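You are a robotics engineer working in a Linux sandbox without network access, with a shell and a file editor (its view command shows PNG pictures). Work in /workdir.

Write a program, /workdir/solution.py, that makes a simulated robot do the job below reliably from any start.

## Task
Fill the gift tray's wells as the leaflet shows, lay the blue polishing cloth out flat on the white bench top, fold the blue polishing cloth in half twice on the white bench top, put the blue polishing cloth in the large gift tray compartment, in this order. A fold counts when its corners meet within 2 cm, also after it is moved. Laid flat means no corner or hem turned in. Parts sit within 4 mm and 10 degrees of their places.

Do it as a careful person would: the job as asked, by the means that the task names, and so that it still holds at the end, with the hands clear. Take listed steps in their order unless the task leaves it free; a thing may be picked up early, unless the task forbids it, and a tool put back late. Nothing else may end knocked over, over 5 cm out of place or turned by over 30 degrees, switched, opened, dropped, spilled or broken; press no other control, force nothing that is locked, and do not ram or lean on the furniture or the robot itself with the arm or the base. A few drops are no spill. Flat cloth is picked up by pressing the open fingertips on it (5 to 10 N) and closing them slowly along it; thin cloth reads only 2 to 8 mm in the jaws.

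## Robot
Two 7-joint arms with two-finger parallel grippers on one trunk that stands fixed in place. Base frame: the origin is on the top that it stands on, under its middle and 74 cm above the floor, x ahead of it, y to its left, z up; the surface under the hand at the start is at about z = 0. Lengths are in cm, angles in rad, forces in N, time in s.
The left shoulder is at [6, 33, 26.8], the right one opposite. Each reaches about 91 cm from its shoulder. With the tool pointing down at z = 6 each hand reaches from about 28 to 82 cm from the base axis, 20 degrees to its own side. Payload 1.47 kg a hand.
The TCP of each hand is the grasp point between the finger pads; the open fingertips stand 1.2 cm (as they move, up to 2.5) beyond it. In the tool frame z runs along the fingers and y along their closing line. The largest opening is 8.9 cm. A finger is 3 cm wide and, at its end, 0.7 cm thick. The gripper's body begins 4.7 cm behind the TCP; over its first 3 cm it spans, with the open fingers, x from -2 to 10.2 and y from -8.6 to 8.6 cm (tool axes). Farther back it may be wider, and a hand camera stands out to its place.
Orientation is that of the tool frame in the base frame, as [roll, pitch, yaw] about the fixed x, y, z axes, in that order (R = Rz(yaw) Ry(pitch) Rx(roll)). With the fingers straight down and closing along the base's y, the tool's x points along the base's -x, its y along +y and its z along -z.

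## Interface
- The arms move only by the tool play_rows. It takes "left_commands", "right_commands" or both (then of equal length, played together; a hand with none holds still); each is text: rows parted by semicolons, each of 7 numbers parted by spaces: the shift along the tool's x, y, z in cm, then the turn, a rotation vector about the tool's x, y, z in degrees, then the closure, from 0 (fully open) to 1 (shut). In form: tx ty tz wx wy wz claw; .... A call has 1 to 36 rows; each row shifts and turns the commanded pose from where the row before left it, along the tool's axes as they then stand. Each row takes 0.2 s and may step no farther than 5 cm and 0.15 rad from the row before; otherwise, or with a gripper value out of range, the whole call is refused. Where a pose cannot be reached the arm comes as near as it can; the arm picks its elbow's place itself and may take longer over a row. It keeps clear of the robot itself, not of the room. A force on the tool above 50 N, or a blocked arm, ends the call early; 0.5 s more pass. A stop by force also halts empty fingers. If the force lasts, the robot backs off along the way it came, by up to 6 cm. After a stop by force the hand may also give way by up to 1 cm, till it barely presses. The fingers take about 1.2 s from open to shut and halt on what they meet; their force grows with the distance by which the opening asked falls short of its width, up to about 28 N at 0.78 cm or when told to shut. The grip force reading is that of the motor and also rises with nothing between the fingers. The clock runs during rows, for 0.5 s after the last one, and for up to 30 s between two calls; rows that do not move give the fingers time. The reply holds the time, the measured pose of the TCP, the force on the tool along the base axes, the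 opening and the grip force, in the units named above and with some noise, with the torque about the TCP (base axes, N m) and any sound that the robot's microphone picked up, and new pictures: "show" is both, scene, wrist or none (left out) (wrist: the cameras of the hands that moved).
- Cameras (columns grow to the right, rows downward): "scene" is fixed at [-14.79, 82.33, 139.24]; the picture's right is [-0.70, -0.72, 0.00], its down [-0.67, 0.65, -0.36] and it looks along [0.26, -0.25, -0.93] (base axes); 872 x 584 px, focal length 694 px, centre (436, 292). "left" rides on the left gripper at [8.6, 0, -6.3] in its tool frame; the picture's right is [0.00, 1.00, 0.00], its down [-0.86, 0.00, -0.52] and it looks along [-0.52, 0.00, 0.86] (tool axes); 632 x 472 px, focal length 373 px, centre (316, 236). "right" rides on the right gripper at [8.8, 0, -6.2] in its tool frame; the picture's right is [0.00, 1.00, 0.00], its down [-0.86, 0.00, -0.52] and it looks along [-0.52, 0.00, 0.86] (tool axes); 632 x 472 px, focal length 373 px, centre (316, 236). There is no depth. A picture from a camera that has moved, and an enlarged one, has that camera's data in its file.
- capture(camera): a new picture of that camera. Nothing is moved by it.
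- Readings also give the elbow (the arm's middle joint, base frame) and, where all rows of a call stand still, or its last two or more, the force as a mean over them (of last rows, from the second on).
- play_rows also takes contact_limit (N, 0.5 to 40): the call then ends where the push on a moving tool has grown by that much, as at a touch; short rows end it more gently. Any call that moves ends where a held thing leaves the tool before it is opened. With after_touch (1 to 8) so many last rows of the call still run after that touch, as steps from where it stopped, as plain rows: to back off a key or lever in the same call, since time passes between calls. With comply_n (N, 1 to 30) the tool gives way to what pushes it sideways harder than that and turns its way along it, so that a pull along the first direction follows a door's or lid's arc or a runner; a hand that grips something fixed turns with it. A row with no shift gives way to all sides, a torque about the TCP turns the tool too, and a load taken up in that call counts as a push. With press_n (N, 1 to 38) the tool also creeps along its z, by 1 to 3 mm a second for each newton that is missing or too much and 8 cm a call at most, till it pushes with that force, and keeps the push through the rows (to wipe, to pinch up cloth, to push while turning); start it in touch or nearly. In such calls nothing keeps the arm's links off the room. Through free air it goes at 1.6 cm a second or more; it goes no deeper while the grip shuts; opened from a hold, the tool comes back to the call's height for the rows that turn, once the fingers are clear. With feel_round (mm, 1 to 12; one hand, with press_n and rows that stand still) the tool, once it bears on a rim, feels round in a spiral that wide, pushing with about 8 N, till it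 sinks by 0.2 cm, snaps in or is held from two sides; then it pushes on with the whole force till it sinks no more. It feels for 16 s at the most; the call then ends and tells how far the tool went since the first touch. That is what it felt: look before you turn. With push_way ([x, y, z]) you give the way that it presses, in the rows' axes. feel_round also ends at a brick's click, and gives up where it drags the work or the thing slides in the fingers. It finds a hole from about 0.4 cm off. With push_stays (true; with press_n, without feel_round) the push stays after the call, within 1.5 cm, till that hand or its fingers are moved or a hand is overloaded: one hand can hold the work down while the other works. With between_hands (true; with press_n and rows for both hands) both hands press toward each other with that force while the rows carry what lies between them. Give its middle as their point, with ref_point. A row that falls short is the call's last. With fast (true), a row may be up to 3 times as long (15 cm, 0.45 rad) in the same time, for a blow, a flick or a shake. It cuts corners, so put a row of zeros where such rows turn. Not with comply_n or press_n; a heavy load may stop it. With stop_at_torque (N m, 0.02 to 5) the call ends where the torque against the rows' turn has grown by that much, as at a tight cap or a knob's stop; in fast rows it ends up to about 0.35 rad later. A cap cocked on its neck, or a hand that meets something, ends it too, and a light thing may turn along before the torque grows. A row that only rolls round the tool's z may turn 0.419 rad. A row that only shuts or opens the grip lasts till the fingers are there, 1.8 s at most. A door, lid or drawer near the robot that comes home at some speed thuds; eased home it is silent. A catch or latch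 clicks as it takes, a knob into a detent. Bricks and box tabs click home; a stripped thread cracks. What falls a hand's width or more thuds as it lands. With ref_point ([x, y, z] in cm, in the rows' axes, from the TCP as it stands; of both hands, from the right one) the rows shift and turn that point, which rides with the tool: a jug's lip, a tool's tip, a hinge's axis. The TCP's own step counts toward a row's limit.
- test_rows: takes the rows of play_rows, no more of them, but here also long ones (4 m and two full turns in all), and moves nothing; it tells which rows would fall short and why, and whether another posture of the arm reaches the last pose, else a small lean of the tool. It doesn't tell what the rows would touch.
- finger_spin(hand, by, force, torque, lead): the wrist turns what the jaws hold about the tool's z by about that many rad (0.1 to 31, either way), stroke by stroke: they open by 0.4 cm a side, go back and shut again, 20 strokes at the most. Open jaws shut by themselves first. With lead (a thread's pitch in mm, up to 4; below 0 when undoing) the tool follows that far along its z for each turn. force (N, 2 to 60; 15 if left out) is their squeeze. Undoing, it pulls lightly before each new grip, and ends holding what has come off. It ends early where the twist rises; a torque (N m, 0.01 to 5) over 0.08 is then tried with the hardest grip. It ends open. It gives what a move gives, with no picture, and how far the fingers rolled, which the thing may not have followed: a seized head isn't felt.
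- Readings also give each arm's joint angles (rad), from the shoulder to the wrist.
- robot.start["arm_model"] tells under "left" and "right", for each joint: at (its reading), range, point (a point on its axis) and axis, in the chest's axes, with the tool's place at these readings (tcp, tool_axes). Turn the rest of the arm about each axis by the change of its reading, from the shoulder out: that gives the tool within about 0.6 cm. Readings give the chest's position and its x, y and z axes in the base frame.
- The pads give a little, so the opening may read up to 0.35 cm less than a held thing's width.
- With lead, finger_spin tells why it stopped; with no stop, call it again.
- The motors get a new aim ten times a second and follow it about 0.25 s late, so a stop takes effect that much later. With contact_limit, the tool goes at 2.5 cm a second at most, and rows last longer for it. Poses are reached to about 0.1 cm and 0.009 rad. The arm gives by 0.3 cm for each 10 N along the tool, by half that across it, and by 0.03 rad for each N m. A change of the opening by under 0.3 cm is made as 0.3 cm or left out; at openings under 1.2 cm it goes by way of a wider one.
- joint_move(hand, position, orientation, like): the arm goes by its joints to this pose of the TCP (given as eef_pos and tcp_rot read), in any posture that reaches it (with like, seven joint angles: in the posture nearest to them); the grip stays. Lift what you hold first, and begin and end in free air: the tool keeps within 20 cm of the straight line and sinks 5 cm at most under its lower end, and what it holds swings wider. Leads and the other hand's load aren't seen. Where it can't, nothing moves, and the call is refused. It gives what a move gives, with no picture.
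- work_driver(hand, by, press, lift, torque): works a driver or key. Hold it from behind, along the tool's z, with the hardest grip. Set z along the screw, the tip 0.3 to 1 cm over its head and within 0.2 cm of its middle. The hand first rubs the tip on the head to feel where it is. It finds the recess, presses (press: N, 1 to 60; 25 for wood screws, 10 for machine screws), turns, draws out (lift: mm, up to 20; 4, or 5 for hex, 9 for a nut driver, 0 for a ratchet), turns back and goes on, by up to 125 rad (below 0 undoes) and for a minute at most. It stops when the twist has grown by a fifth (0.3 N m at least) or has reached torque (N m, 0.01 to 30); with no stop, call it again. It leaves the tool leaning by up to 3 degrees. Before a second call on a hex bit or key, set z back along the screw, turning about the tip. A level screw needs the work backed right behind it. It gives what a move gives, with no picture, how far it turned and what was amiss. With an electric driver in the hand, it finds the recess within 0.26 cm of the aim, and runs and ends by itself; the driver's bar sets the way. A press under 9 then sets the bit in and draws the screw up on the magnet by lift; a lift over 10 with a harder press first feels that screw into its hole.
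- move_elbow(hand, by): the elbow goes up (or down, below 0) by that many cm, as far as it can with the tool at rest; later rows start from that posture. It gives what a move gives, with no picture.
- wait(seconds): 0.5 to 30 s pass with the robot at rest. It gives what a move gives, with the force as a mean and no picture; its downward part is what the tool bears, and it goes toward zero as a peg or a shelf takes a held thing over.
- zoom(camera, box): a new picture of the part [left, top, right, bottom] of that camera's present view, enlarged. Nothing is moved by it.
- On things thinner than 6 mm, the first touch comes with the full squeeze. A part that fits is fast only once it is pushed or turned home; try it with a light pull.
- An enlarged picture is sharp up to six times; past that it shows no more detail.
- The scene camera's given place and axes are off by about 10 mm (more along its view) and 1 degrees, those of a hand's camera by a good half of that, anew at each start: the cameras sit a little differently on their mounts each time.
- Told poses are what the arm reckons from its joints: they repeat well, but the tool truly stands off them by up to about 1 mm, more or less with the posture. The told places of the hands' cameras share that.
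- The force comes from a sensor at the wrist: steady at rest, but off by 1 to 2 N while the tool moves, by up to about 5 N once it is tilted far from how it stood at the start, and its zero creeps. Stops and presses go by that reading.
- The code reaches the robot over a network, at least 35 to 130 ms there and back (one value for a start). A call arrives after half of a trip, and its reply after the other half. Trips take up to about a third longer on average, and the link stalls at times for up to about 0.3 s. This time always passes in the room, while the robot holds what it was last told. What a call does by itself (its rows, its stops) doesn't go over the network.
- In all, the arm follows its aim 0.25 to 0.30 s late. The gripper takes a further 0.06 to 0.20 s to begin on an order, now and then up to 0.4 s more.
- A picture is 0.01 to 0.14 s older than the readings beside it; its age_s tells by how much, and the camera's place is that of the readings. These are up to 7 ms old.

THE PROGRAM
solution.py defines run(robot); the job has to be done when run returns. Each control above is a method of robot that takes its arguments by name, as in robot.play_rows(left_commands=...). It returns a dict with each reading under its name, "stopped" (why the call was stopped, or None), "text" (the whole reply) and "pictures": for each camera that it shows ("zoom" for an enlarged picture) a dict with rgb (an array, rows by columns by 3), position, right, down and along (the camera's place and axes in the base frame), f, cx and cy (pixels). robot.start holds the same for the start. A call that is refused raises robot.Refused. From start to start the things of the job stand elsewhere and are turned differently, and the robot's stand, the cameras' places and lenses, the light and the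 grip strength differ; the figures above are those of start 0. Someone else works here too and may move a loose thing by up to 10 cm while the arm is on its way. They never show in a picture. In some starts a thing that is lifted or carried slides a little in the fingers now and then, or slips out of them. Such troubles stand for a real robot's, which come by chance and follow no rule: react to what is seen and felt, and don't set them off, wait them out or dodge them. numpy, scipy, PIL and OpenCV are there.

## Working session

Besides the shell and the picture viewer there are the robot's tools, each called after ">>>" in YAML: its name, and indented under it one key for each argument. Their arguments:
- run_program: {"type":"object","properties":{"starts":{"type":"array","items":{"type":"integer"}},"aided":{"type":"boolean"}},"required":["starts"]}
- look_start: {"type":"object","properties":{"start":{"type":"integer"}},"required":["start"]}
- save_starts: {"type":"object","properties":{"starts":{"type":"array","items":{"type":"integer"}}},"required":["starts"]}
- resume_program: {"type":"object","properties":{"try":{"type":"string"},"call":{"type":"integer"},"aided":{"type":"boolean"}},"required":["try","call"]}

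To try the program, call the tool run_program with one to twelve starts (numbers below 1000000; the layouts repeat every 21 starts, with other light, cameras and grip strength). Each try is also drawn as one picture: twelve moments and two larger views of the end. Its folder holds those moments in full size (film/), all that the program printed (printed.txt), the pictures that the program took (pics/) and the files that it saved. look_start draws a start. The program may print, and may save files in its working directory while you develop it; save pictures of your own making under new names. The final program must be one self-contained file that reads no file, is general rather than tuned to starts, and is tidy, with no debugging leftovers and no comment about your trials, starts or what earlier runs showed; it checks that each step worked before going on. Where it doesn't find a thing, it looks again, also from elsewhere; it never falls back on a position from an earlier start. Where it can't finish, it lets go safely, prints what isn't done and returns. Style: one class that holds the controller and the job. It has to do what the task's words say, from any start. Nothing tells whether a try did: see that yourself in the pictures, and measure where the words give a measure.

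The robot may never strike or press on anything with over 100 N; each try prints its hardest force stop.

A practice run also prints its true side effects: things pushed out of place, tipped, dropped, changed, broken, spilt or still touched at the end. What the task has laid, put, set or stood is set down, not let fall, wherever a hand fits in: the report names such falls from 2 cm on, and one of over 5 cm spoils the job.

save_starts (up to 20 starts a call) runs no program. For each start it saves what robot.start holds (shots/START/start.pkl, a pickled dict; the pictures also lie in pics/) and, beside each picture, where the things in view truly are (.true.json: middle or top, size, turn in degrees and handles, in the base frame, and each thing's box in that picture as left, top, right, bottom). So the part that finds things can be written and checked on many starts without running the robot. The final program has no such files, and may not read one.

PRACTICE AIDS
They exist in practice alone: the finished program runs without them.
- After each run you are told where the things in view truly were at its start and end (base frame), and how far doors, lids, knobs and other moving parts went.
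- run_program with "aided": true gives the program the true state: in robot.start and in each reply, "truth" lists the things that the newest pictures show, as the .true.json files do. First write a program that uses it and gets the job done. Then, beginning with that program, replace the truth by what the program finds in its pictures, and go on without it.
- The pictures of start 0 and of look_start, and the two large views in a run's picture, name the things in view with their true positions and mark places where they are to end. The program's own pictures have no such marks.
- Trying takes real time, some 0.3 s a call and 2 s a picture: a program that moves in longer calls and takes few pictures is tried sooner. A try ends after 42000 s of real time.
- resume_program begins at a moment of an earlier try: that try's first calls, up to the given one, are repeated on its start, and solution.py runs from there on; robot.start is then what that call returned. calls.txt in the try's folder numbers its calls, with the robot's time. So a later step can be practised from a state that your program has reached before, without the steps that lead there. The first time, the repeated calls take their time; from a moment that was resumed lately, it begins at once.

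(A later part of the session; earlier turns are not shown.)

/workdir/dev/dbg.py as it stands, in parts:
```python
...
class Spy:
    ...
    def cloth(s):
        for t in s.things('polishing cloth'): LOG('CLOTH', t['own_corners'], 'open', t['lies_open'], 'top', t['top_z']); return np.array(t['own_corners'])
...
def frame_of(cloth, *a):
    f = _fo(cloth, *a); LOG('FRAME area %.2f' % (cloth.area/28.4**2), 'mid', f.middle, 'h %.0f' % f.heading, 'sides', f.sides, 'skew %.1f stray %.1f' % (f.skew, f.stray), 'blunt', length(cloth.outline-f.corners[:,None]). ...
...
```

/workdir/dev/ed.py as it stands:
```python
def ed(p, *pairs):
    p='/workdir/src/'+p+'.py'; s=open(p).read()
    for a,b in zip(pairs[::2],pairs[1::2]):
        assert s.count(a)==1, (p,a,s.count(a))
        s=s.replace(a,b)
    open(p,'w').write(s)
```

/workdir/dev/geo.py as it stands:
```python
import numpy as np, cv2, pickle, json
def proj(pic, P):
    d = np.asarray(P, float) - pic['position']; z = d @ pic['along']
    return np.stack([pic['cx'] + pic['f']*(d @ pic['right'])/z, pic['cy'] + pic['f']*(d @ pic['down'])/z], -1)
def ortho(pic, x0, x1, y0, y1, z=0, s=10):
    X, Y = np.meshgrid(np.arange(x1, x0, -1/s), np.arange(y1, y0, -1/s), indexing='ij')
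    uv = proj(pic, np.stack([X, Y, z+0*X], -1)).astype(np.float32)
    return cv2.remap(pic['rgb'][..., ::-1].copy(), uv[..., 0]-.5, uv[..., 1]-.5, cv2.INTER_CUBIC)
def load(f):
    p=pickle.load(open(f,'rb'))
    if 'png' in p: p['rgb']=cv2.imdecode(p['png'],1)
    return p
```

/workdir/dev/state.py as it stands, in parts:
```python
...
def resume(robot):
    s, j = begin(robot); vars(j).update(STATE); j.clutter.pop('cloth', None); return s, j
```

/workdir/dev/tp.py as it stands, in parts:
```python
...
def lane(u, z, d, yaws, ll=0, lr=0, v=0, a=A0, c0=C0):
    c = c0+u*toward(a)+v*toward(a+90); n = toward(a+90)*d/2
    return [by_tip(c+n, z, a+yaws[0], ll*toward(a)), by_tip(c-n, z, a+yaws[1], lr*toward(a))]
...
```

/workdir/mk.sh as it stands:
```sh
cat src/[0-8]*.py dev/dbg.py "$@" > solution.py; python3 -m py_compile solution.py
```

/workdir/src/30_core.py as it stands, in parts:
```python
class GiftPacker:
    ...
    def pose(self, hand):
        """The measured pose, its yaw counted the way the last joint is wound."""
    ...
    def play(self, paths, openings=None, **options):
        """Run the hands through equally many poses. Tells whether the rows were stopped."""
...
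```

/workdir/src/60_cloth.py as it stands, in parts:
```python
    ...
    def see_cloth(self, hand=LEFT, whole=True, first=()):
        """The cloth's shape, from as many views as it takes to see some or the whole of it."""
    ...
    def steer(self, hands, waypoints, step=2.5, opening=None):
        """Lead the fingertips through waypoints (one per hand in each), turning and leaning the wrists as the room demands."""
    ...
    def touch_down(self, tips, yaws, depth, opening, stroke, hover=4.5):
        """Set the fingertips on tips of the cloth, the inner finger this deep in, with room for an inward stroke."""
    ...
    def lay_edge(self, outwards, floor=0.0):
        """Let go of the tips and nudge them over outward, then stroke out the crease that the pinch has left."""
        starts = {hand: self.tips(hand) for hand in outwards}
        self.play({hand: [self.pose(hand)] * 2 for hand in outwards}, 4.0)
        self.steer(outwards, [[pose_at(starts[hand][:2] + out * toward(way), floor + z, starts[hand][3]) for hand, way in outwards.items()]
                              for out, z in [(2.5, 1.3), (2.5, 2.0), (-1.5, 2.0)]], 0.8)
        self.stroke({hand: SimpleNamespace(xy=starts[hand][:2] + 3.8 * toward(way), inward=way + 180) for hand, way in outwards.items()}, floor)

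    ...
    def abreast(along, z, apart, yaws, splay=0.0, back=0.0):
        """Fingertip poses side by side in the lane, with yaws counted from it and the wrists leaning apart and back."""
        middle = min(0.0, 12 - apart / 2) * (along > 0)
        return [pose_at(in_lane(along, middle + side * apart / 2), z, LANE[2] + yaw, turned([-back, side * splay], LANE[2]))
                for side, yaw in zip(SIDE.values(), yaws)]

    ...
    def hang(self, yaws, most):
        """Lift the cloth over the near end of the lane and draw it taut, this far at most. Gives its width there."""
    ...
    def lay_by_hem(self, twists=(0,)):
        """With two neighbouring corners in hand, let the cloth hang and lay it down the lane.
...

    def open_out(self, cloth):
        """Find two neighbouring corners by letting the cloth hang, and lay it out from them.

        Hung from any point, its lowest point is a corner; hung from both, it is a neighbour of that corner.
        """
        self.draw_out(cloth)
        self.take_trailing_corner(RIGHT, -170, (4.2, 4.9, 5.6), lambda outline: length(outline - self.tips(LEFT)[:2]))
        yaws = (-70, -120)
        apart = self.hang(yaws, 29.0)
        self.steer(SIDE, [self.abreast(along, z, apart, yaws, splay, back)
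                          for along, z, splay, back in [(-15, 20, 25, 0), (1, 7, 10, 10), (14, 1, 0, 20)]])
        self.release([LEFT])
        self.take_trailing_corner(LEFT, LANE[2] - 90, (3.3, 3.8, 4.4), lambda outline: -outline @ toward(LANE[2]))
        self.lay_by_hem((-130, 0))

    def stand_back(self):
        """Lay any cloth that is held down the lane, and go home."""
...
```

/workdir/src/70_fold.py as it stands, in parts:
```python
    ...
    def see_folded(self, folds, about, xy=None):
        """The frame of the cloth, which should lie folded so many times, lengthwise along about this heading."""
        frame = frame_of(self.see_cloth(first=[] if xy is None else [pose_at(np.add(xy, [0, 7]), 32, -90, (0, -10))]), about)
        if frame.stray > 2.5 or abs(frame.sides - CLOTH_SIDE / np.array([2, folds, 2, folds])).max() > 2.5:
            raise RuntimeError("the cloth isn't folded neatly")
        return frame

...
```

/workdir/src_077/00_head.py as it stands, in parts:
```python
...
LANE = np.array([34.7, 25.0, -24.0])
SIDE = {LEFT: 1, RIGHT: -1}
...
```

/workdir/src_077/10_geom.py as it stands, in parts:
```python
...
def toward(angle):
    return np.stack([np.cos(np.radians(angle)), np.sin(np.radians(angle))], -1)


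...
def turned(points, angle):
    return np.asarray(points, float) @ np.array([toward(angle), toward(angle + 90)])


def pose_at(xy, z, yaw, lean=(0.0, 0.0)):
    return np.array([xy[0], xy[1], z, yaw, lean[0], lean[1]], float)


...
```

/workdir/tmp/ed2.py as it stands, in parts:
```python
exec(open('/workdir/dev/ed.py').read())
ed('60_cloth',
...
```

```bash
cd /workdir && cat src/50_parts.py; diff src/60_cloth.py src_077/60_cloth.py; ls dev; cat dev/fs.py; cat l.sh
```

```text
    # ------------------------------------------------------------------ filling the wells

    def look_from(self, hand, poses, opening=OPEN):
        """Views from those of the poses that are free."""
        for pose in poses:
            if self.margin({hand: [pose, pose]}) > 0.5:
                self.travel(hand, pose, opening)
                yield self.look(hand)

    def best_way(self, hand, ways, width, ignore=(), costs=0.0, least=-0.3):
        """Of several ways, one that has room and needs little turning of the wrist."""
        margins = np.array([self.margin({hand: way}, width, ignore) for way in ways])
        turns = np.array([abs(way[0][3] - self.pose(hand)[3]) + 10 * length(way[0][4:]) for way in ways])
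        best = np.argmax(np.minimum(margins, 1.2) - turns / 800 - costs - 99 * (margins < least))
        if margins[best] < least:
            raise RuntimeError(f"no room for the {hand} hand")
        return ways[best]

    def survey(self, nudge=(0.0, 0.0), opening=OPEN):
        """Look over the bench, and find the leaflet, the tray and the cloth."""
        poses = [shifted(np.array(pose, float), nudge) for pose in SURVEY_POSES]
        views = list(self.look_from(LEFT, poses, opening))
        leaflet, tray = find_leaflet(views), find_tray(views)
        self.leaflet = self.leaflet if leaflet is None else leaflet
        if tray is not None and (self.tray is None or length((tray - self.tray) * [1, 1, 0.2]) > 1.5):
            self.tray = tray
        self.clutter["cloth"] = max((heap_cylinders(view, view.blue > 0.15, 6.5) for view in views), key=len)
        return views

    def find_bearings(self):
        """Learn where everything stands, and how the left camera sits."""
        self.go_home(RIGHT)
        view = self.look(RIGHT)
        self.clutter["laundry"] = heap_cylinders(view, view.yellow > 0.2, 12.0)
        for nudge in NUDGES:
            views = self.survey(nudge)
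            if self.tray is None or self.leaflet is None:
                continue
            wells = self.on_tray([9.6, 0.0])
            sides = [pose_at(wells + 1.5 * toward(yaw), z, yaw) for yaw, z in [(0, 10), (-90, 13), (-250, 13), (-180, 10)]]
            views += self.look_from(LEFT, sides)
            if self.calibrate(views):
                for view in views:
                    self.take_stock(view)
                return
        raise RuntimeError("the tray and its leaflet weren't found")

    def seek(self, kind):
        """A loose part of this kind; where none is known, look for it anew, from other places each time."""
        for nudge in [None, *NUDGES]:
            if nudge is not None:
                views = self.survey(nudge)
                self.loose = []
                for view in views:
                    self.take_stock(view)
            for part in self.loose:
                if part.kind == kind:
                    return part
        raise RuntimeError(f"no upright {kind} was found")

    def yaws_for(self, xy, turn):
        """The yaws at which the left hand can take a round part, or a square one with this heading."""
        yaws = np.arange(0, 360, 15) if turn is None else turn + np.arange(0, 360, 90)
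        return [self.unwound(LEFT, pose_at(xy, 0, yaw))[3] for yaw in yaws]

    def way_onto(self, part, opening):
        """From where the camera sees the part well, down to the grasp; askew only where there is no other room."""
        shape = PARTS[part.kind]

        def way(yaw, beyond, lean, last):
            return [tip_pose(part.xy + ahead * toward(yaw), part.floor + GRASP_HEIGHT + up, yaw, np.multiply(share, lean), shape.width)
                    for ahead, up, share in [(beyond, CARRY_LIFT, 1), (0, CARRY_LIFT, 1), (0, 1.5, max(last, 0.7)), (0, 0, last)]]

        yaws, outward = self.yaws_for(part.xy, part.turn), unit(part.xy - SHOULDER[LEFT][:2])
        square = [way(yaw, beyond, lean, 0) for yaw in yaws
                  for beyond, lean in [(2, (0, 0)), (0, (0, -8)), (0, (-12, 5)), (0, (-25, 5))]]
        if part.turn is not None:
            yaws = yaws + self.yaws_for(part.xy, part.turn - 18) + self.yaws_for(part.xy, part.turn + 18)
        askew = [way(yaw, 0, lean, 0.7) for yaw in yaws for lean in (16 * outward, -16 * outward)]
        costs = np.repeat([0.0, 1.1], [len(square), len(askew)])
        return self.best_way(LEFT, square + askew, opening, ["tray"] * (part.floor > 0), costs)

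    def held_place(self, view, hold):
        """How far ahead of the fingers' middle the held part is, by its near edge; None if that isn't seen."""
        pose, shape, capped = self.pose(LEFT), PARTS[hold.kind], hold.kind == "phial"
        z, radius = (shape.rest if capped else shape.profile)[0]
        ahead = np.arange(-1.0, 1.0, 0.01)
        strip = pose[:2] + turned(np.dstack(np.meshgrid(ahead - radius, np.linspace(-0.2, 0.2, 9))), pose[3])
        colour, level = part_colour(view, hold.kind)
        shade = sample(view, np.clip(colour / level, 0.5, 1.2), at_height(strip, pose[2] - hold.drop + z)).mean(0)
        rise = np.convolve(np.gradient(shade), np.bartlett(21), "same") * (-1 if capped else 1)
        first = np.argmax(rise > 0.6 * rise.max())
        return ahead[rise[:first + 25].argmax()] if rise.max() > 0.15 else None

    def approach(self, kind, opening):
        """Go above a part of this kind and see it from there. Gives the part and the way down, if it is still there."""
        known = self.seek(kind)
        self.loose = [part for part in self.loose if part is not known]
        way = np.array(self.way_onto(known, opening))
        self.travel(LEFT, way[0], opening)
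        for part in self.take_stock(self.look(LEFT)):
            turn = wrap(part.turn - known.turn, 90) if part.kind == kind == "brooch" else 0.0
            if part.kind == kind and length(part.xy - known.xy) < 0.6 and abs(turn) < 6:
                return part, way[1:] + pose_at(part.xy - known.xy, 0, turn)
        return None, None

    def pick_up(self, kind):
        """Grip a part of this kind and lift it. Gives how it is held, or None if that didn't work."""
        width = PARTS[kind].width
        part, way = self.approach(kind, width + 1.5)
        if part is None:
            return None
        self.move(LEFT, way[0])
        if not self.play({LEFT: self.steps(way, 0.5, 4)}, contact_limit=4):
            self.move(LEFT, way[-1])
            self.grip(LEFT, width - 0.9, 3)
            view, pose = self.look(LEFT), self.pose(LEFT)
            hold = SimpleNamespace(kind=kind, drop=pose[2] - part.floor, ahead=(part.xy - pose[:2]) @ toward(pose[3]),
                                   turn=None if part.turn is None else pose[3] - wrap(part.turn - self.tray[2], 90))
            hold.seen = self.held_place(view, hold)
            hold.square = (length(pose[4:]) < 2 and self.width(LEFT) < width + 0.1
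                           and hold.seen is not None and abs(hold.seen - hold.ahead) < 0.6)
            if self.width(LEFT) > width - 0.5:
                self.loose = [other for other in self.loose if other is not part]
                self.load[LEFT] = [[7, *(width / 2 - 0.5) * toward(angle), hold.drop - 0.5, 0.5] for angle in range(0, 360, 60)]
                if not self.play({LEFT: self.steps(way[::-1], 1.5, 5)}):
                    return hold
        self.load[LEFT] = []
        self.grip(LEFT, width + 1.5)
        self.move(LEFT, way[0], step=1.5)
        return None

    def carry(self, goal):
        """Travel with a part in the left hand. Tells whether it is still there."""
        width = self.width(LEFT)
        stopped = self.play({LEFT: self.steps([self.pose(LEFT), *self.route(LEFT, goal, width)], 3.0)})
        return not stopped and self.width(LEFT) > width - 0.4

    def lower(self, hand, z, force, step=0.2):
        """Go down to the height z. Tells whether the hand touched something on the way."""
        pose = self.pose(hand)
        return self.play({hand: self.steps([pose, raised(pose, z)], step)}, contact_limit=force)

    def let_go(self, hold):
        self.load[LEFT] = []
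        self.grip(LEFT, PARTS[hold.kind].width + 0.5)
        self.move(LEFT, raised(self.pose(LEFT), max(self.pose(LEFT)[2], hold.drop + CARRY_LIFT + 0.5)), step=1.5)

    def set_aside(self, hold):
        """Stand a badly held part in the empty compartment, to take it anew from there."""
        place = self.on_tray(COMPARTMENT + [2.0, 0.0])
        if self.carry(self.unwound(LEFT, pose_at(place, hold.drop + CARRY_LIFT, self.pose(LEFT)[3]))):
            self.lower(LEFT, hold.drop + TRAY_FLOOR - 0.2, 3, 0.3)

    def insert(self, well, hold):
        """Lower the held part into its well, feeling for the opening if it meets the rim."""
        yaw, seat = self.pose(LEFT)[3], hold.drop + TRAY_FLOOR
        if hold.turn is not None:
            yaw += wrap(self.tray[2] - yaw, 90)
        for miss in [(0, 0), *(0.13 * toward(np.array([0, 180, 60, 240, 120, 300])))]:
            over = pose_at(self.on_tray(well.xy) + turned(np.subtract(miss, [hold.ahead, 0]), yaw), hold.drop + FOAM_TOP + 0.4, yaw)
            self.move(LEFT, raised(over, max(over[2], self.pose(LEFT)[2])), over, step=1.2)
            self.move(LEFT, over)
            self.lower(LEFT, seat - 0.3, 2.5, 0.12)
            if self.pose(LEFT)[2] < seat + 0.6:
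                if self.pose(LEFT)[2] > seat + 0.15:
                    self.lower(LEFT, seat - 0.1, 5, 0.1)
                return True
            self.move(LEFT, over)
        self.move(LEFT, raised(over, hold.drop + CARRY_LIFT))
        return False

    def has_slid(self, view, hold):
        place = self.held_place(view, hold)
        return place is None or abs(place - hold.seen) > 0.2

    def deliver(self, well, hold):
        """Carry the held part to its well and seat it, or else set it down safely."""
        for _ in range(3 if hold.square else 0):
            xy = self.on_tray(well.xy)
            yaws = self.yaws_for(xy, None if hold.turn is None else self.tray[2])
            ways = [[pose_at(xy + ahead * toward(yaw), hold.drop + up, yaw)
                     for ahead, up in [(2.5, CARRY_LIFT), (0, CARRY_LIFT), (0, TRAY_FLOOR)]] for yaw in yaws]
            twists = 0 if hold.turn is None else abs(wrap(np.array(yaws) - hold.turn))
            lookout = self.best_way(LEFT, ways, self.width(LEFT) + 0.6, ["tray"], twists / 300)[0]
            if not self.carry(lookout):
                break
            view = self.look(LEFT)
            if self.track_tray(view, well):
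                if not self.has_slid(view, hold) and self.insert(well, hold):
                    self.let_go(hold)
                    self.move(LEFT, raised(lookout, 11.0))
                    return
                break
            self.survey(opening=None)
        if self.width(LEFT) > PARTS[hold.kind].width - 0.6:
            self.set_aside(hold)
        self.let_go(hold)

    def fill_wells(self):
        for index, well in enumerate(WELLS):
            for _ in range(8):
                self.go_home(LEFT)
                hold = self.pick_up(well.kind)
                if hold:
                    self.deliver(well, hold)
                    self.take_stock(self.look(LEFT))
                if index in self.filled:
                    break
            else:
                raise RuntimeError(f"the {well.kind} couldn't be seated")
33,34c33
<             cost = (np.maximum(0.4 - margins, 0) ** 2).sum() + 0.01 * abs(tips - waypoints).sum()
<             return SimpleNamespace(tips=tips, paths=paths, cost=cost, least=margins.min())
---
>             return SimpleNamespace(tips=tips, paths=paths, lack=(np.maximum(0.5 - margins, 0) ** 2).sum(), least=margins.min())
38c37
<             if best.least > 0:
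---
>             if best.lack < 0.3:
41,42c40,43
<             tips[self.random.integers(len(tips)), self.random.integers(len(hands)), 3:] += self.random.normal(0, [2, 4, 4])
<             best = min(best, rated(tips), key=lambda option: option.cost)
---
>             tips[self.random.integers(len(tips)), self.random.integers(len(hands)), 3:] += self.random.normal(0, 5, 3)
>             option = rated(tips)
>             if option.lack < 0.95 * best.lack:
>                 best = option
53c54
<             lows = [self.unwound(hand, tip_pose(xy, 0.9, tip.inward + turn, width=opening)) for turn in (-90, 90, -100, -110, -70)]
---
>             lows = [self.unwound(hand, tip_pose(xy, 0.9, tip.inward + turn, width=opening)) for turn in (-90, 90, -110, -70)]
98c99
<         asides, paths = np.array([0, 3, -3, 6, -6]), {}
---
>         paths = {}
101,106c102,106
<             ways = [[tip_pose(tip.xy + (6.0 - opening / 2) * inward, floor + z, yaw + wrap(tip.inward + 90 - yaw, 180),
<                               turned([np.degrees(0.25 / (opening + 0.7)), aside], tip.inward), opening)
<                      for z, opening in [(1.6, 1.3), (0.75, 1.3), *((0.35, opening) for opening in openings)]] for aside in asides]
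<             paths[hand] = self.best_way(hand, ways, 4.0, costs=0.5 * abs(asides), least=-0.7)
<         self.follow({hand: [*np.linspace(self.pose(hand), path[0], 6), *np.linspace(*path[:2], 4)] for hand, path in paths.items()}, 1.3)
<         self.play({hand: path[2:] for hand, path in paths.items()}, openings, press_n=4)
---
>             paths[hand] = [tip_pose(tip.xy + (6.0 - opening / 2) * inward, floor + 0.35, yaw + wrap(tip.inward + 90 - yaw, 180),
>                                     np.degrees(0.25 / (opening + 0.7)) * inward, opening) for opening in openings]
>         self.follow({hand: [*np.linspace(self.pose(hand), shifted(path[0], z=1.5), 6), *(shifted(path[0], z=z) for z in (1.2, 0.8, 0.4))]
>                      for hand, path in paths.items()}, 1.3)
>         self.play(paths, openings, press_n=4)
128,132c128,129
<         lift = [[raised(self.tips(hand), 3.0) for hand in SIDE], self.abreast(-7, 14, apart, yaws, 20)]
<         self.steer(SIDE, lift * (self.tips(LEFT)[2] < 14).item() + [self.abreast(-16, 29, apart, yaws, 30)])
<         for hand in SIDE:
<             if abs(self.now[hand + "_joint angles"][2]) > 0.9:
<                 self.now.update(self.robot.move_elbow(hand=hand, by=30))
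---
>         self.steer(SIDE, [[raised(self.tips(hand), 3.0) for hand in SIDE],
>                           self.abreast(-7, 14, apart, yaws, 20), self.abreast(-16, 29, apart, yaws, 30)])
151,152c148,149
<         self.steer([LEFT], [[raised(self.tips(LEFT), 9)], [pose_at((31, 37), 42, yaw)], [pose_at((32, 5), 42, yaw)]], 3.5)
<         self.steer([LEFT], [[pose_at((33, y), z, yaw)] for y, z in [(9, 36), (42, 4), (48, 1)]])
---
>         self.steer([LEFT], [[raised(self.tips(LEFT), 9)], [pose_at((31, 37), 42, yaw)], [pose_at((31, 5), 42, yaw)]], 3.5)
>         self.steer([LEFT], [[pose_at((31, y), z, yaw)] for y, z in [(12, 36), (44, 4), (50, 1)]])
154,155c151,152
<     def take_trailing_corner(self, hand, yaw, depths, reach):
<         for depth in depths:
---
>     def take_trailing_corner(self, hand, yaw, reach):
>         for depth in (3.3, 3.8, 4.4):
161,169c158,160
<     def lay_by_hem(self, twists=(0,)):
<         """With two neighbouring corners in hand, let the cloth hang and lay it down the lane.
< 
<         Of these twists of the right hand, the one that gives the hem its greatest length leaves it untwisted.
<         """
<         widths = [self.hang((-90, twist - 90), 26.0) for twist in twists]
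<         apart, twist = max(zip(widths, twists))
<         if twist != twists[-1]:
<             apart = self.hang((-90, twist - 90), 26.0)
---
>     def lay_by_hem(self, hanging=(-90, -90), landing=(-45, -135)):
>         """With two neighbouring corners in hand, let the cloth hang and lay it down the lane."""
>         apart = self.hang(hanging, 26.0)
171c162
<         self.steer(SIDE, [self.abreast(along, z, apart - share, (45 * share - 90, twist - 45 * share - 90), splay)
---
>         self.steer(SIDE, [self.abreast(along, z, apart - share, np.add(hanging, share * np.subtract(landing, hanging)), splay)
173,175c164
<         if twist:
<             self.release([RIGHT])
<         self.lay_edge({hand: LANE[2] + 45 * SIDE[hand] for hand in ([LEFT] if twist else SIDE)})
---
>         self.lay_edge({hand: LANE[2] + yaw + 90 for hand, yaw in zip(SIDE, landing)})
183c172
<         self.take_trailing_corner(RIGHT, -170, (4.2, 4.9, 5.6), lambda outline: length(outline - self.tips(LEFT)[:2]))
---
>         self.take_trailing_corner(RIGHT, -170, lambda outline: length(outline - self.tips(LEFT)[:2]))
189,190c178,179
<         self.take_trailing_corner(LEFT, LANE[2] - 90, (3.3, 3.8, 4.4), lambda outline: -outline @ toward(LANE[2]))
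<         self.lay_by_hem((-130, 0))
---
>         self.take_trailing_corner(LEFT, LANE[2] - 90, lambda outline: -outline @ toward(LANE[2]))
>         self.lay_by_hem((-90, -180), (-45, -180))
193c182
<         """Lay any cloth that is held down the lane, and go home."""
---
>         """Set down any cloth that is held, and go home."""
195,197d183
<         if any(self.tips(hand)[2] > 4 for hand in holding):
<             ends = dict(zip(SIDE, self.abreast(9, 2, np.clip(self.hands_apart() - 2, 17, 24), (-70, -130))))
<             self.steer(holding, [[ends[hand] for hand in holding]])
198a185,186
>             with suppress(RuntimeError):
>                 self.steer(holding, [[raised(self.tips(hand), 2.0) for hand in holding]])
211c199
<         layings, stroked = 0, False
---
>         layings = 0
216,218c204,205
<             square = frame.skew < 1.8 and frame.sides.min() > CLOTH_SIDE - 0.6 and length(frame.middle - LANE[:2]) < 3.0
<             blunt = {hand: tip for hand, tip in near_corners(frame).items() if length(cloth.outline - tip.xy).min() > 0.8}
<             if square and frame.stray < 1.3 and (stroked or not blunt):
---
>             square = frame.stray < 1.6 and frame.skew < 1.8 and frame.sides.min() > CLOTH_SIDE - 0.6
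>             if square and length(frame.middle - LANE[:2]) < 3.0:
220,224d206
<             stroked = square and frame.stray < 1.9 and bool(blunt) and not stroked
<             if stroked:
<                 self.touch_down(blunt, {LEFT: -160, RIGHT: -200}, 6.0, 1.3, -3.0)
<                 self.stroke(blunt)
<                 continue
ba.py
base.py
bs.py
bw.py
cc.py
cf.py
chk.py
ck.py
cp.py
cr.py
crop.py
cv.py
cw.py
cx.py
dbg.py
e1.py
e10.py
e11.py
e12.py
e13.py
e14.py
e15.py
e16.py
e17.py
e18.py
e19.py
e2.py
e20.py
e21.py
e22.py
e23.py
e24.py
e25.py
e26.py
e27.py
e28.py
e29.py
e3.py
e30.py
e31.py
e32.py
e33.py
e34.py
e35.py
e36.py
e37.py
e38.py
e39.py
e4.py
e5.py
e6.py
e7.py
e8.py
e9.py
ed.py
fake.py
fs.py
geo.py
o.py
off.py
ps.py
raw.py
reg.py
sh.py
st.py
state.py
su.py
tp.py
import glob,re,sys,numpy as np
# corner mismatch after each look at the folded cloth: xy/3d
for f in sorted(glob.glob(f'/workdir/runs/{sys.argv[1]}/log.txt'),key=lambda d:int(d.split('start')[-1][:-8])):
    out=[];last=''
    for l in open(f):
        if l.startswith('#'): last=l
        if l.startswith('CLOTH') and 'see_folded' in last:
            C=np.array(eval(l[6:l.index('open')])); D=np.linalg.norm(C[:,None]-C,axis=2); E=np.linalg.norm((C[:,None]-C)[...,:2],axis=2)
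            if D.max()>20:
                a=np.argsort(D[0])[1]; b,c=[i for i in (1,2,3) if i!=a]; out.append('(%.1f/%.1f %.1f/%.1f)'%(E[0,a],D[0,a],E[b,c],D[b,c]))
            else: out.append('%.1f/%.1f'%(E.max(),D.max()))
    print(f.split('/')[-2][9:],*out)
R=runs/${2:-x}; [ -d $R ] || R=$(ls -dt runs/${2:-}*/ | head -1); grep -E "${1:-.}" $R/log.txt | sed -E 's/ z=[^ ]* F=/ F=/; s/M=.* w=/w=/; s/ \[[0-9]+s t=[0-9]+\]//; s/[a-z_>]*>([a-z_]+>[a-z_]+ )/\1/; /^#/s/([0-9]\.[0-9])[0-9]([] ])/\1\2/g; s/,g=.*//' | tr -s ' ' | cut -c1-170
```

View /workdir/start0/pics/000_scene.png

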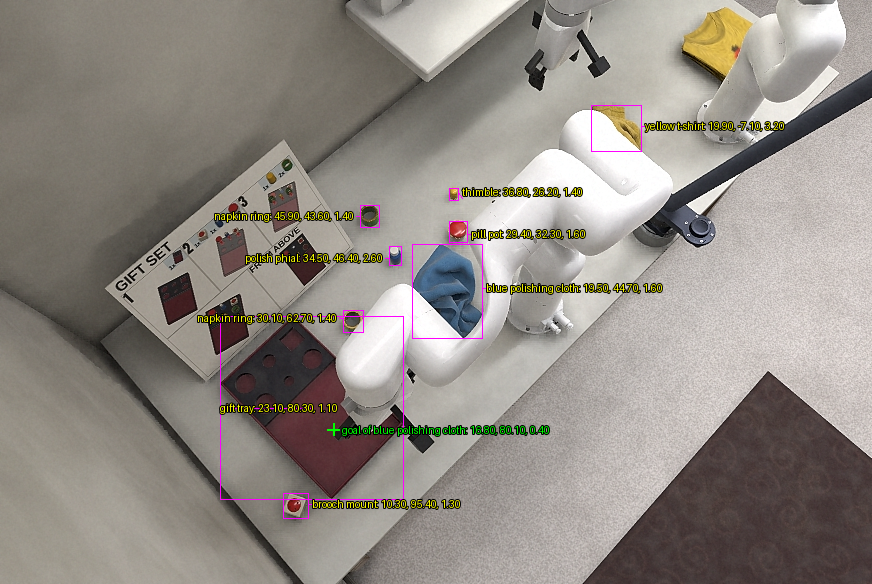

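```bash
cd /workdir && python3 dev/fs.py '077_*'; python3 dev/fs.py '078_*'; python3 dev/su.py '077_*'; cat dev/e38.py; tail -c 600 dev/state.py; cat dev/cp.py; cat dev/cf.py
```

```text
0 (0.4/0.7 1.1/1.1) (0.4/0.7 0.9/1.0) (0.4/0.7 1.0/1.2) 1.4/1.7 1.3/1.7 1.1/1.5
1
3 (0.5/0.6 0.9/0.9) (0.6/0.8 0.8/0.9) (0.6/0.8 0.8/1.1) 1.6/1.9 1.5/1.9 1.0/1.2
4
5 (1.3/1.4 1.1/1.6) (1.3/1.4 1.1/1.6) (1.2/1.3 1.1/1.6) (1.2/1.3 1.1/1.7) (1.2/1.3 1.1/1.7) (1.2/1.3 1.3/1.7) 1.5/1.7 1.5/1.7 1.2/1.2
6 (0.2/0.7 2.4/2.4) (0.3/0.9 2.4/2.5) (0.2/0.8 2.3/2.3) 4.7/4.8 4.8/4.8 4.8/4.8 4.8/4.8
7 (1.4/1.4 2.5/2.6) (1.2/1.2 2.4/2.5) (1.1/1.2 2.4/2.8) (1.0/1.1 2.0/2.8) 2.3/2.3 2.5/2.5 1.7/1.9
14 (1.0/1.3 1.1/1.5) (1.0/1.4 1.1/1.6) (1.1/1.4 1.1/1.4) (1.1/1.4 1.1/1.3) (1.1/1.4 1.2/1.4) 1.4/1.5 1.4/1.5 1.6/1.6
2 (1.8/1.8 0.9/1.1) (1.9/1.9 0.9/1.1) (2.0/2.0 1.0/1.0) 2.9/3.1 3.1/3.3 1.7/1.7
8
9 (1.0/1.1 0.8/0.8) (1.0/1.1 0.9/0.9) (1.0/1.1 1.1/1.5) 1.4/1.6 1.3/1.5 1.4/1.5
10 (1.1/1.7 1.6/1.8) (1.0/1.5 1.6/1.8) (1.1/1.5 2.0/2.1) (1.0/1.5 2.6/2.7) (1.1/1.5 2.8/2.9) (1.0/1.5 2.9/2.9)
11
12
13 (0.8/1.8 1.1/2.0) (0.8/1.8 1.1/2.0) (0.9/1.8 1.1/2.1) (0.8/1.8 1.1/2.6) 2.3/2.4 2.4/2.5 2.3/2.4
15
16 (2.2/3.0 0.8/1.3) (2.2/3.1 0.7/1.2) (2.2/3.0 0.6/1.4) 2.1/2.1 2.1/2.1 1.6/1.6
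17 (3.4/3.6 4.2/4.2) (3.5/3.7 4.4/4.4) (3.5/3.6 4.3/4.4) 5.4/5.5 5.4/5.4 6.5/6.5
18 (1.3/1.4 2.7/3.8) (1.4/1.4 2.6/3.8) (1.2/1.3 1.3/4.0) 2.1/2.1 2.1/2.2 2.1/2.2 2.1/2.2 2.1/2.2 2.1/2.2 2.1/2.2 2.1/2.1 2.1/2.1 2.1/2.2 2.1/2.2 2.1/2.2 2.1/2.2 2.1/2.2
19 (1.9/2.0 0.9/0.9) (1.8/1.9 0.8/0.9) (1.8/1.8 0.8/0.9) 2.2/2.2 2.1/2.1 1.4/1.5
SAG=0.4; SAG2=0.3
@guarded
def run(robot):
    s, j = resume(robot); trace('hang', 'bite'); LOG('FILLED'); watch('fold_away>steer', 'fold_across', 'lay_in_tray')
    j.stand_back(); j.fold_away(frame_of(j.see_cloth())); j.stand_back()
    near, far = j.slide_to_edge(frame_of(j.see_cloth(), LANE[2]-90)); j.fold_across(near, far)
    j.lay_in_tray(j.slide_to_edge(j.see_pack(far+[-7,3], 0))[0])
    j.see_pack(j.on_tray(COMPARTMENT), j.tray[2])
@\x94\x86\x94R\x94hEhHC\x08\xf6(\\\x8f\xc2\x95I@\x94\x86\x94R\x94G?\xf3333333hEhRC\x04\xd5\x042@\x94\x86\x94R\x94e]\x94(hEhHC\x08\x00\x00\x00\x00\x00\x009@\x94\x86\x94R\x94hEhHC\x08\xf6(\\\x8f\xc2\x95I@\x94\x86\x94R\x94G?\xf3333333hEhRC\x04\xf0\xa7\xa2?\x94\x86\x94R\x94e]\x94(hEhHC\x08\x00\x00\x00\x00\x00\x007@\x94\x86\x94R\x94hEhHC\x08\xf6(\\\x8f\xc2\x95J@\x94\x86\x94R\x94G?\xf3333333hEhRC\x04\xf0\xa7\xa2?\x94\x86\x94R\x94eeu\x8c\x06filled\x94\x8f\x94(K\x00K\x01K\x02K\x03K\x04\x90u.')
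def resume(robot):
    s, j = begin(robot); vars(j).update(STATE); j.clutter.pop('cloth', None); return s, j
import sys
exec(open('/workdir/dev/cv.py').read().split("if __name__")[0])
# ortho views: RUN cols width start:call,call ...
ims=[]
for a in sys.argv[4:]:
    s,cs=a.split(':')
    for c in cs.split(','):
        f=[f for f in sorted(glob.glob(f'/workdir/runs/{sys.argv[1]}_start{s}/c*.pkl')) if int(f.split('/c')[-1][:-4])<=int(c)][-1]
        im=ortho(f,(10,60,0,50),6); T=[t for t in pickle.load(open(f,'rb'))['truth'] or [] if 'polishing' in t['name']]
        if T: cv2.putText(im,'z '+' '.join(k+'%.1f'%q[2] for k,q in zip('rgmy',T[0]['own_corners'])),(3,294),0,0.55,(0,0,255),2)
        ims.append(im)
montage(ims,int(sys.argv[2]),int(sys.argv[3]),'/workdir/tmp/a.png')
import sys
exec(open('/workdir/dev/off.py').read())
# folded views centred on the cloth: RUNS slice width
sl=sys.argv[2]; w=int(sys.argv[3]); who=sys.argv[4] if len(sys.argv)>4 else 'see_folded'; n=int(sys.argv[5]) if len(sys.argv)>5 else 0; rows=[]
for d in sorted(glob.glob(f'/workdir/runs/{sys.argv[1]}'),key=lambda d:int(d.split('start')[-1])):
    F=eval("[f for f in sorted(glob.glob(d+'/c*.pkl')) if who in pickle.load(open(f,'rb'))['who']]["+sl+"]"); row=[]
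    for f in F:
        j,v=restore(f); cells,places=cloth_cells(v); pts=places[largest_patch(np.uint8(cells>0))>0]; c=(pts.max(0)+pts.min(0))/2; r=np.ptp(pts,axis=0).max()/2+2
        m=np.linspace(r,-r,w); X,Y=np.meshgrid(c[0]+m,c[1]+m,indexing='ij')
        im=sample(v,v.rgb[...,::-1],at_height(np.dstack([X,Y]),0.4)); im=(255*(im/255)**0.75).astype(np.uint8); lab='%s:%s'%(d.split('start')[-1],f[-7:-4])
        for t in v.truth or []:
            if 'polishing' in t['name']:
                C=np.array(t['own_corners']); lab+=' z'+','.join('%.1f'%z for z in C[:,2])
                for i,q in enumerate(to_level(v,to_pixels(v,C),0.4)): cv2.circle(im,(int(w/2-(q[1]-c[1])*w/2/r),int(w/2-(q[0]-c[0])*w/2/r)),2,[(0,0,255),(0,255,0),(255,0,255),(0,255,255)][i],1)
        cv2.putText(im,lab,(2,12),0,0.45,(0,0,255),1); im[:,-1]=0; im[-1]=0; row.append(im)
    if row: rows.append(row)
if n: montage(sum(rows,[]),n,w,'/workdir/tmp/a.png')
else:
    n=max(map(len,rows)); cv2.imwrite('/workdir/tmp/a.png',np.vstack([np.hstack(r+[np.zeros((w,w,3),np.uint8)]*(n-len(r))) for r in rows]))Traceback (most recent call last):
  File "/workdir/dev/su.py", line 15, in <module>
    if a>0.9: s+=' min%.1f sk%s st%s b%s'%(min(v('sides')),l.split('skew ')[1].split()[0],l.split('stray ')[1].split()[0],','.join('%.1f'%x for x in v('blunt')))
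                                                                                                                                                     ~^^^^^^^^^
  File "/workdir/dev/su.py", line 13, in <lambda>
    a=float(l.split()[2]); v=lambda k:[float(x) for x in re.search(k+r' \[([^\]]*)\]',l)[1].split()]
                                                         ~~~~~~~~~~~~~~~~~~~~~~~~~~~~~~~^^^
TypeError: 'NoneType' object is not subscriptable
```

```bash
cd /workdir && cp -r src src_078 && cat dev/ed.py && python3 - <<'E'
exec(open('dev/ed.py').read())
s=open('src/60_cloth.py').read()
a=s.index('    def lay_by_hem'); b=s.index('    def open_out')
s=s[:a]+'''    def lay_by_hem(self, hanging=(-90, -90), landing=(-45, -135)):
        """With two neighbouring corners in hand, let the cloth hang and lay it down the lane."""
        apart = self.hang(hanging, 26.0)
        way = [(-14, 26, 0, 30), (-9, 22, 0, 30), (0, 12, 0.25, 25), (7, 5, 0.7, 12), (10.8, 2, 1, 0)]
        self.steer(SIDE, [self.abreast(along, z, apart - share, np.add(hanging, share * np.subtract(landing, hanging)), splay)
                          for along, z, share, splay in way])
        self.lay_edge({hand: LANE[2] + yaw + 90 for hand, yaw in zip(SIDE, landing)})

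'''+s[b:]
s=s.replace("self.lay_by_hem((-130, 0))","self.lay_by_hem((-90, -180), (-45, -180))").replace("(4.2, 4.9, 5.6)","(3.5, 4.2, 4.9)")
open('src/60_cloth.py','w').write(s)
E
cat > dev/e40.py <<'E'
def centre_fold(j, frame, opening=4.0, across=11.5):
    way = frame.heading
    def at(along, z, apart, splay=0.0, back=0.0):
        return [pose_at(frame.middle + turned([along, side * apart], way), z, way - 90, turned([-back, side * splay], way)) for side in SIDE.values()]
    tips = {hand: SimpleNamespace(xy=p[:2], inward=way) for hand, p in zip(SIDE, at(0, 0, across))}
    j.touch_down(tips, dict.fromkeys(SIDE, way - 90), opening / 2, opening, 0)
    openings = np.r_[[opening] * 3, np.arange(opening, 1.1, -0.4), 0, 0, 0]
    j.play({hand: [j.pose(hand)] * len(openings) for hand in SIDE}, openings, press_n=8)
    def pic():
        j.robot.capture(camera='left'); j.robot.zoom(camera='scene', box=[380,100,620,260]); j.robot.cloth()
    pic()
    j.steer(SIDE, [at(0, 3, across), at(2, 10, across, 5), at(3, 14, across, 8)], 1.8); pic()
    j.steer(SIDE, [at(1, 11, across, 5), at(-2, 7, across, 0, 10)], 1.8); pic()
    j.steer(SIDE, [at(-5.5, 3, across, 0, 10), at(-7, 1.5, across, 0, 0)], 1.8); pic()
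    j.play({hand: [j.pose(hand)] * 2 for hand in SIDE}, 4.0); pic()
    starts = {hand: j.tips(hand) for hand in SIDE}
    j.steer(SIDE, [[pose_at(starts[hand][:2] - out * toward(way), z, starts[hand][3]) for hand in SIDE] for out, z in [(2.5, 1.3), (2.5, 4.0)]], 0.8); pic()
@guarded
def run(robot):
    s, j = resume(robot)
    j.stand_back(); centre_fold(j, frame_of(j.see_cloth())); j.stand_back()
    j.see_folded(1, LANE[2]-90)
E
sh mk.sh dev/state.py dev/e40.py
```

```text
def ed(p, *pairs):
    p='/workdir/src/'+p+'.py'; s=open(p).read()
    for a,b in zip(pairs[::2],pairs[1::2]):
        assert s.count(a)==1, (p,a,s.count(a))
        s=s.replace(a,b)
    open(p,'w').write(s)
```

>>> resume_program:
  try: "065_start2"
  call: 283
  aided: true

```text
start 2: the program ran to its end; ended at 492 s after 36 calls; force stops 0; side effects: none; picture: runs/079_start2/film.png
truly, at the start (base frame, cm): gift tray middle [16.7, 78.7, 1.1], turned -90.0 degrees; napkin ring middle [36.5, 51.2, 1.4], turned -115.0 degrees; thimble middle [41.9, 33.0, 1.4], turned -81.0 degrees; napkin ring middle [31.8, 61.0, 1.4], turned -109.0 degrees; pill pot middle [33.7, 41.7, 1.6], turned -77.0 degrees; polish phial middle [24.8, 63.9, 2.6], turned -66.0 degrees; brooch mount middle [17.0, 93.6, 1.3], turned -89.0 degrees; blue polishing cloth middle [19.5, 44.7, 1.6], its own corners [[13.6, 49.4, 0.1], [9.6, 43.4, 1.0], [29.2, 41.0, 0.1], [22.7, 53.4, 0.1]], 26% lying open; white bench top top [29.6, 19.2, 0.0], turned -90.0 degrees; large gift tray compartment top [10.5, 78.7, 0.4], turned -90.0 degrees; yellow t-shirt middle [19.9, -7.1, 3.2], its own corners (two of the hem, then the upper outer ends) [[12.0, -7.5, 0.1], [19.2, -6.7, 0.1], [24.8, -16.9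, 0.1], [14.4, 0.6, 0.1]], the middle of its top edge [28.3, -9.3, 0.5], 20% lying open
truly, at the end (base frame, cm): gift tray middle [16.7, 78.7, 1.1], turned -90.0 degrees; napkin ring middle [23.3, 72.2, 1.9], turned -145.0 degrees; thimble middle [23.3, 78.7, 1.9], turned -96.0 degrees; napkin ring middle [23.3, 85.1, 1.9], turned -123.0 degrees; pill pot middle [29.4, 85.2, 2.1], turned -123.0 degrees; polish phial middle [29.4, 78.6, 3.1], turned -66.0 degrees; brooch mount middle [29.4, 72.3, 1.8], turned -90.0 degrees; blue polishing cloth middle [31.3, 26.0, 0.5], its own corners [[31.0, 10.8, 0.1], [32.7, 11.6, 0.2], [44.2, 35.3, 0.3], [39.8, 36.6, 0.8]], 48% lying open; white bench top top [29.6, 19.2, 0.0], turned -90.0 degrees; large gift tray compartment top [10.5, 78.7, 0.4], turned -90.0 degrees; yellow t-shirt middle [19.9, -7.1, 3.2], its own corners (two of the hem, then the upper outer ends) [[12.0, -7.5, 0.1], [19.2, -6.7, 0.1], [24.8, -16.9, 0.1], [14.4, 0.6, 0.1]], the middle of its top edge [28.3, -9.3, 0.5], 20% lying open; leaflet middle [51.7, 72.5, 13.3], turned -93.0 degrees
```

```bash
cd /workdir && sh l.sh . 079_start2; cat dev/raw.py; ls runs/079_start2 runs/079_start2/pics
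```

```text
#1 travel>move r [ 27.0 -3.9 25.9 -120.0 -0.0 0.0] F=[0. 0. 0.2] w=2.75
#2 travel>move l [ 31.9 57.9 23.9 -135.0 0.2 -0.2] F=[-0.5 0. 0.8] w=8.87
#3 travel>move l [ 32.0 58.0 24.1 -135.1 -0.1 0.1] F=[-0.2 -0.1 0.4] w=8.87
#4 travel>move l [ 32.1 21.9 44.0 -113.7 -8.8 -19.2] F=[-0.3 -0.1 -0.2] w=8.87
#6 cap left see_cloth>look_from>look
CLOTH [[15.2, 17.1, 0.1], [41.3, 7.1, 0.1], [53.0, 31.6, 0.3], [27.4, 42.7, 0.4]] open 0.98 top 0.9
#7 travel>move l [ 32.0 57.8 23.9 -135.1 -0.0 0.2] F=[-0.5 -0.1 1. ] w=8.87
FRAME area 1.02 mid [34.21 24.92] h -24 sides [28.86 28.85 28.8 28.54] skew 0.0 stray 1.6 blunt [0.77 1.58 0.4 1.31]
#8 travel>move l [ 38.7 35.5 6.8 -113.7 0.0 0.3 ] F=[-0.2 0. 0.5] w=3.96
#9 travel>move r [ 29.4 14.4 6.9 -113.7 0.4 0.0] F=[-0.1 0.2 -0.1] w=3.96
#10 centre_fold>touch_down l [ 38.8 35.4 3.3 -113.7 0.0 -0.3] F=[-0.6 -0.4 0.6] w=3.96
#10 centre_fold>touch_down r [ 29.6 14.3 3.3 -113.8 -0.3 -0.1] F=[0. 0.2 0.3] w=3.96
#11 centre_fold>touch_down l [ 38.8 35.4 2.5 -114.1 -0.0 -0.1] F=[-0.6 -0.1 2. ] w=3.96
#11 centre_fold>touch_down r [ 29.5 14.4 2.4 -113.8 0.3 -0.0] F=[0. 0.2 0.5] w=3.96
#12 centre_fold l [ 39.0 35.4 2.5 -114.1 -0.1 0.1] F=[-1.1 -0.4 7.3] w=0.27
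#12 centre_fold r [ 29.7 14.5 2.5 -113.5 -0.2 -0.0] F=[ 0. -1.1 8. ] w=0.36
#13 cap left centre_fold>pic
#14 cap scene centre_fold>pic
CLOTH [[16.7, 16.5, 0.1], [39.8, 7.9, 0.1], [51.8, 32.5, 0.3], [29.0, 42.2, 0.4]] open 0.87 top 2.0
#15 centre_fold>steer l [ 41.5 34.3 16.1 -113.7 3.1 7.1] F=[0.1 0. 0.6] w=0.24
#15 centre_fold>steer r [ 32.1 12.7 15.9 -113.9 -2.7 -7.1] F=[0.1 0.3 0.1] w=0.2
#16 cap left centre_fold>pic
#17 cap scene centre_fold>pic
CLOTH [[31.8, 9.9, 1.0], [32.4, 12.0, 1.2], [43.6, 35.3, 0.9], [42.5, 35.1, 1.4]] open 0.09 top 15.3
#18 centre_fold>steer l [ 36.6 36.4 9.4 -113.8 -8.8 4.0] F=[-0.4 -0.7 0.6] w=0.24
#18 centre_fold>steer r [ 27.4 15.4 9.4 -113.9 -9.3 3.8] F=[ 0.3 -0.1 0.4] w=0.2
#19 cap left centre_fold>pic
#20 cap scene centre_fold>pic
CLOTH [[31.5, 10.8, 0.1], [33.0, 11.7, 0.2], [44.6, 34.8, 0.3], [40.4, 36.5, 0.8]] open 0.32 top 8.6
#21 centre_fold>steer l [ 32.4 38.2 4.0 -113.8 -0.2 -0.2] F=[-0.2 -0.1 0.4] w=0.24
#21 centre_fold>steer r [ 23.1 17.2 4.0 -113.8 -0.1 0.0] F=[0.1 0.1 0.3] w=0.2
#22 cap left centre_fold>pic
#23 cap scene centre_fold>pic
CLOTH [[31.1, 10.8, 0.2], [32.8, 11.7, 0.2], [44.4, 35.1, 0.3], [40.0, 36.5, 0.9]] open 0.45 top 3.6
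#24 centre_fold l [ 32.4 38.2 4.0 -113.8 -0.3 -0.1] F=[-0.4 -0.1 0.4] w=4.05
#24 centre_fold r [ 23.1 17.2 4.0 -113.8 0.1 -0.2] F=[0. 0. 0.4] w=4.0
#25 cap left centre_fold>pic
#26 cap scene centre_fold>pic
CLOTH [[31.0, 10.8, 0.1], [32.7, 11.6, 0.2], [44.2, 35.3, 0.3], [39.8, 36.6, 0.8]] open 0.48 top 2.9
#27 centre_fold>steer l [ 30.2 39.2 6.4 -114. -0.0 0.1] F=[-0.6 -0.2 0.3] w=4.05
#27 centre_fold>steer r [ 20.8 18.2 6.4 -113.9 0.0 0.4 ] F=[-0.3 0.3 0.3] w=4.0
#28 cap left centre_fold>pic
#29 cap scene centre_fold>pic
CLOTH [[31.0, 10.8, 0.1], [32.7, 11.6, 0.2], [44.2, 35.3, 0.3], [39.8, 36.6, 0.8]] open 0.48 top 2.9
#30 travel>move r [ 26.9 -4.0 26.0 -119.6 -0.0 -0.4] F=[ 0. -0.3 0.3] w=4.0
#31 travel>move l [ 31.9 58.0 24.0 -134.6 0.1 -0.1] F=[-0.2 -0.3 0.6] w=4.05
#32 travel>move l [ 32.0 57.9 23.9 -135.3 -0.3 0.1] F=[-0.4 -0.3 0.5] w=4.05
#33 travel>move l [ 32.1 21.8 43.9 -113.7 -8.5 -19.1 ] F=[-0.3 -0.2 0.6] w=8.87
#35 cap left see_folded>see_cloth>look_from>look
CLOTH [[31.0, 10.8, 0.1], [32.7, 11.6, 0.2], [44.2, 35.3, 0.3], [39.8, 36.6, 0.8]] open 0.48 top 2.9
#36 travel>move l [ 32.1 58.0 24.1 -135.0 -0.3 -0.0] F=[-0.5 0. 0.5] w=8.87
FRAME area 0.50 mid [31.85 26. ] h -116 sides [14.09 29.64 14.35 28.02] skew 1.9 stray 1.3 blunt [0.93 1.14 0.04 0.88]
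import sys; sys.path[:0]=['dev','.']
from geo import *; from montage import montage; import glob,os
R=sorted(glob.glob('runs/*/'),key=os.path.getmtime)[-1]
files=[f if '/' in f else R+f'c{int(f):03d}.pkl' for f in sys.argv[1:]] or sorted(glob.glob(R+'c[0-9]*.pkl'))
ims=[]
for f in files:
    im=load(f)['rgb'][...,::-1].copy(); cv2.putText(im,f[-8:-4],(10,20),0,.7,(0,255,0)); ims.append(im)
n=len(ims); cols=min(n,2 if n<=4 else 3 if n<=6 else 4 if n<=16 else 5)
montage(ims,cols,632 if n<=4 else 1560//cols,'tmp/a.png')
runs/079_start2:
c006.pkl
c013.pkl
c014.pkl
c016.pkl
c017.pkl
c019.pkl
c020.pkl
c022.pkl
c023.pkl
c025.pkl
c026.pkl
c028.pkl
c029.pkl
c035.pkl
calls.txt
film
film.png
log.txt
pics
printed.txt
solution.py

runs/079_start2/pics:
331_left.json
331_left.png
338_left.json
338_left.png
339_zoom.json
339_zoom.png
342_left.json
342_left.png
343_zoom.json
343_zoom.png
345_left.json
345_left.png
346_zoom.json
346_zoom.png
348_left.json
348_left.png
349_zoom.json
349_zoom.png
351_left.json
351_left.png
352_zoom.json
352_zoom.png
354_left.json
354_left.png
355_zoom.json
355_zoom.png
361_left.json
361_left.png
```

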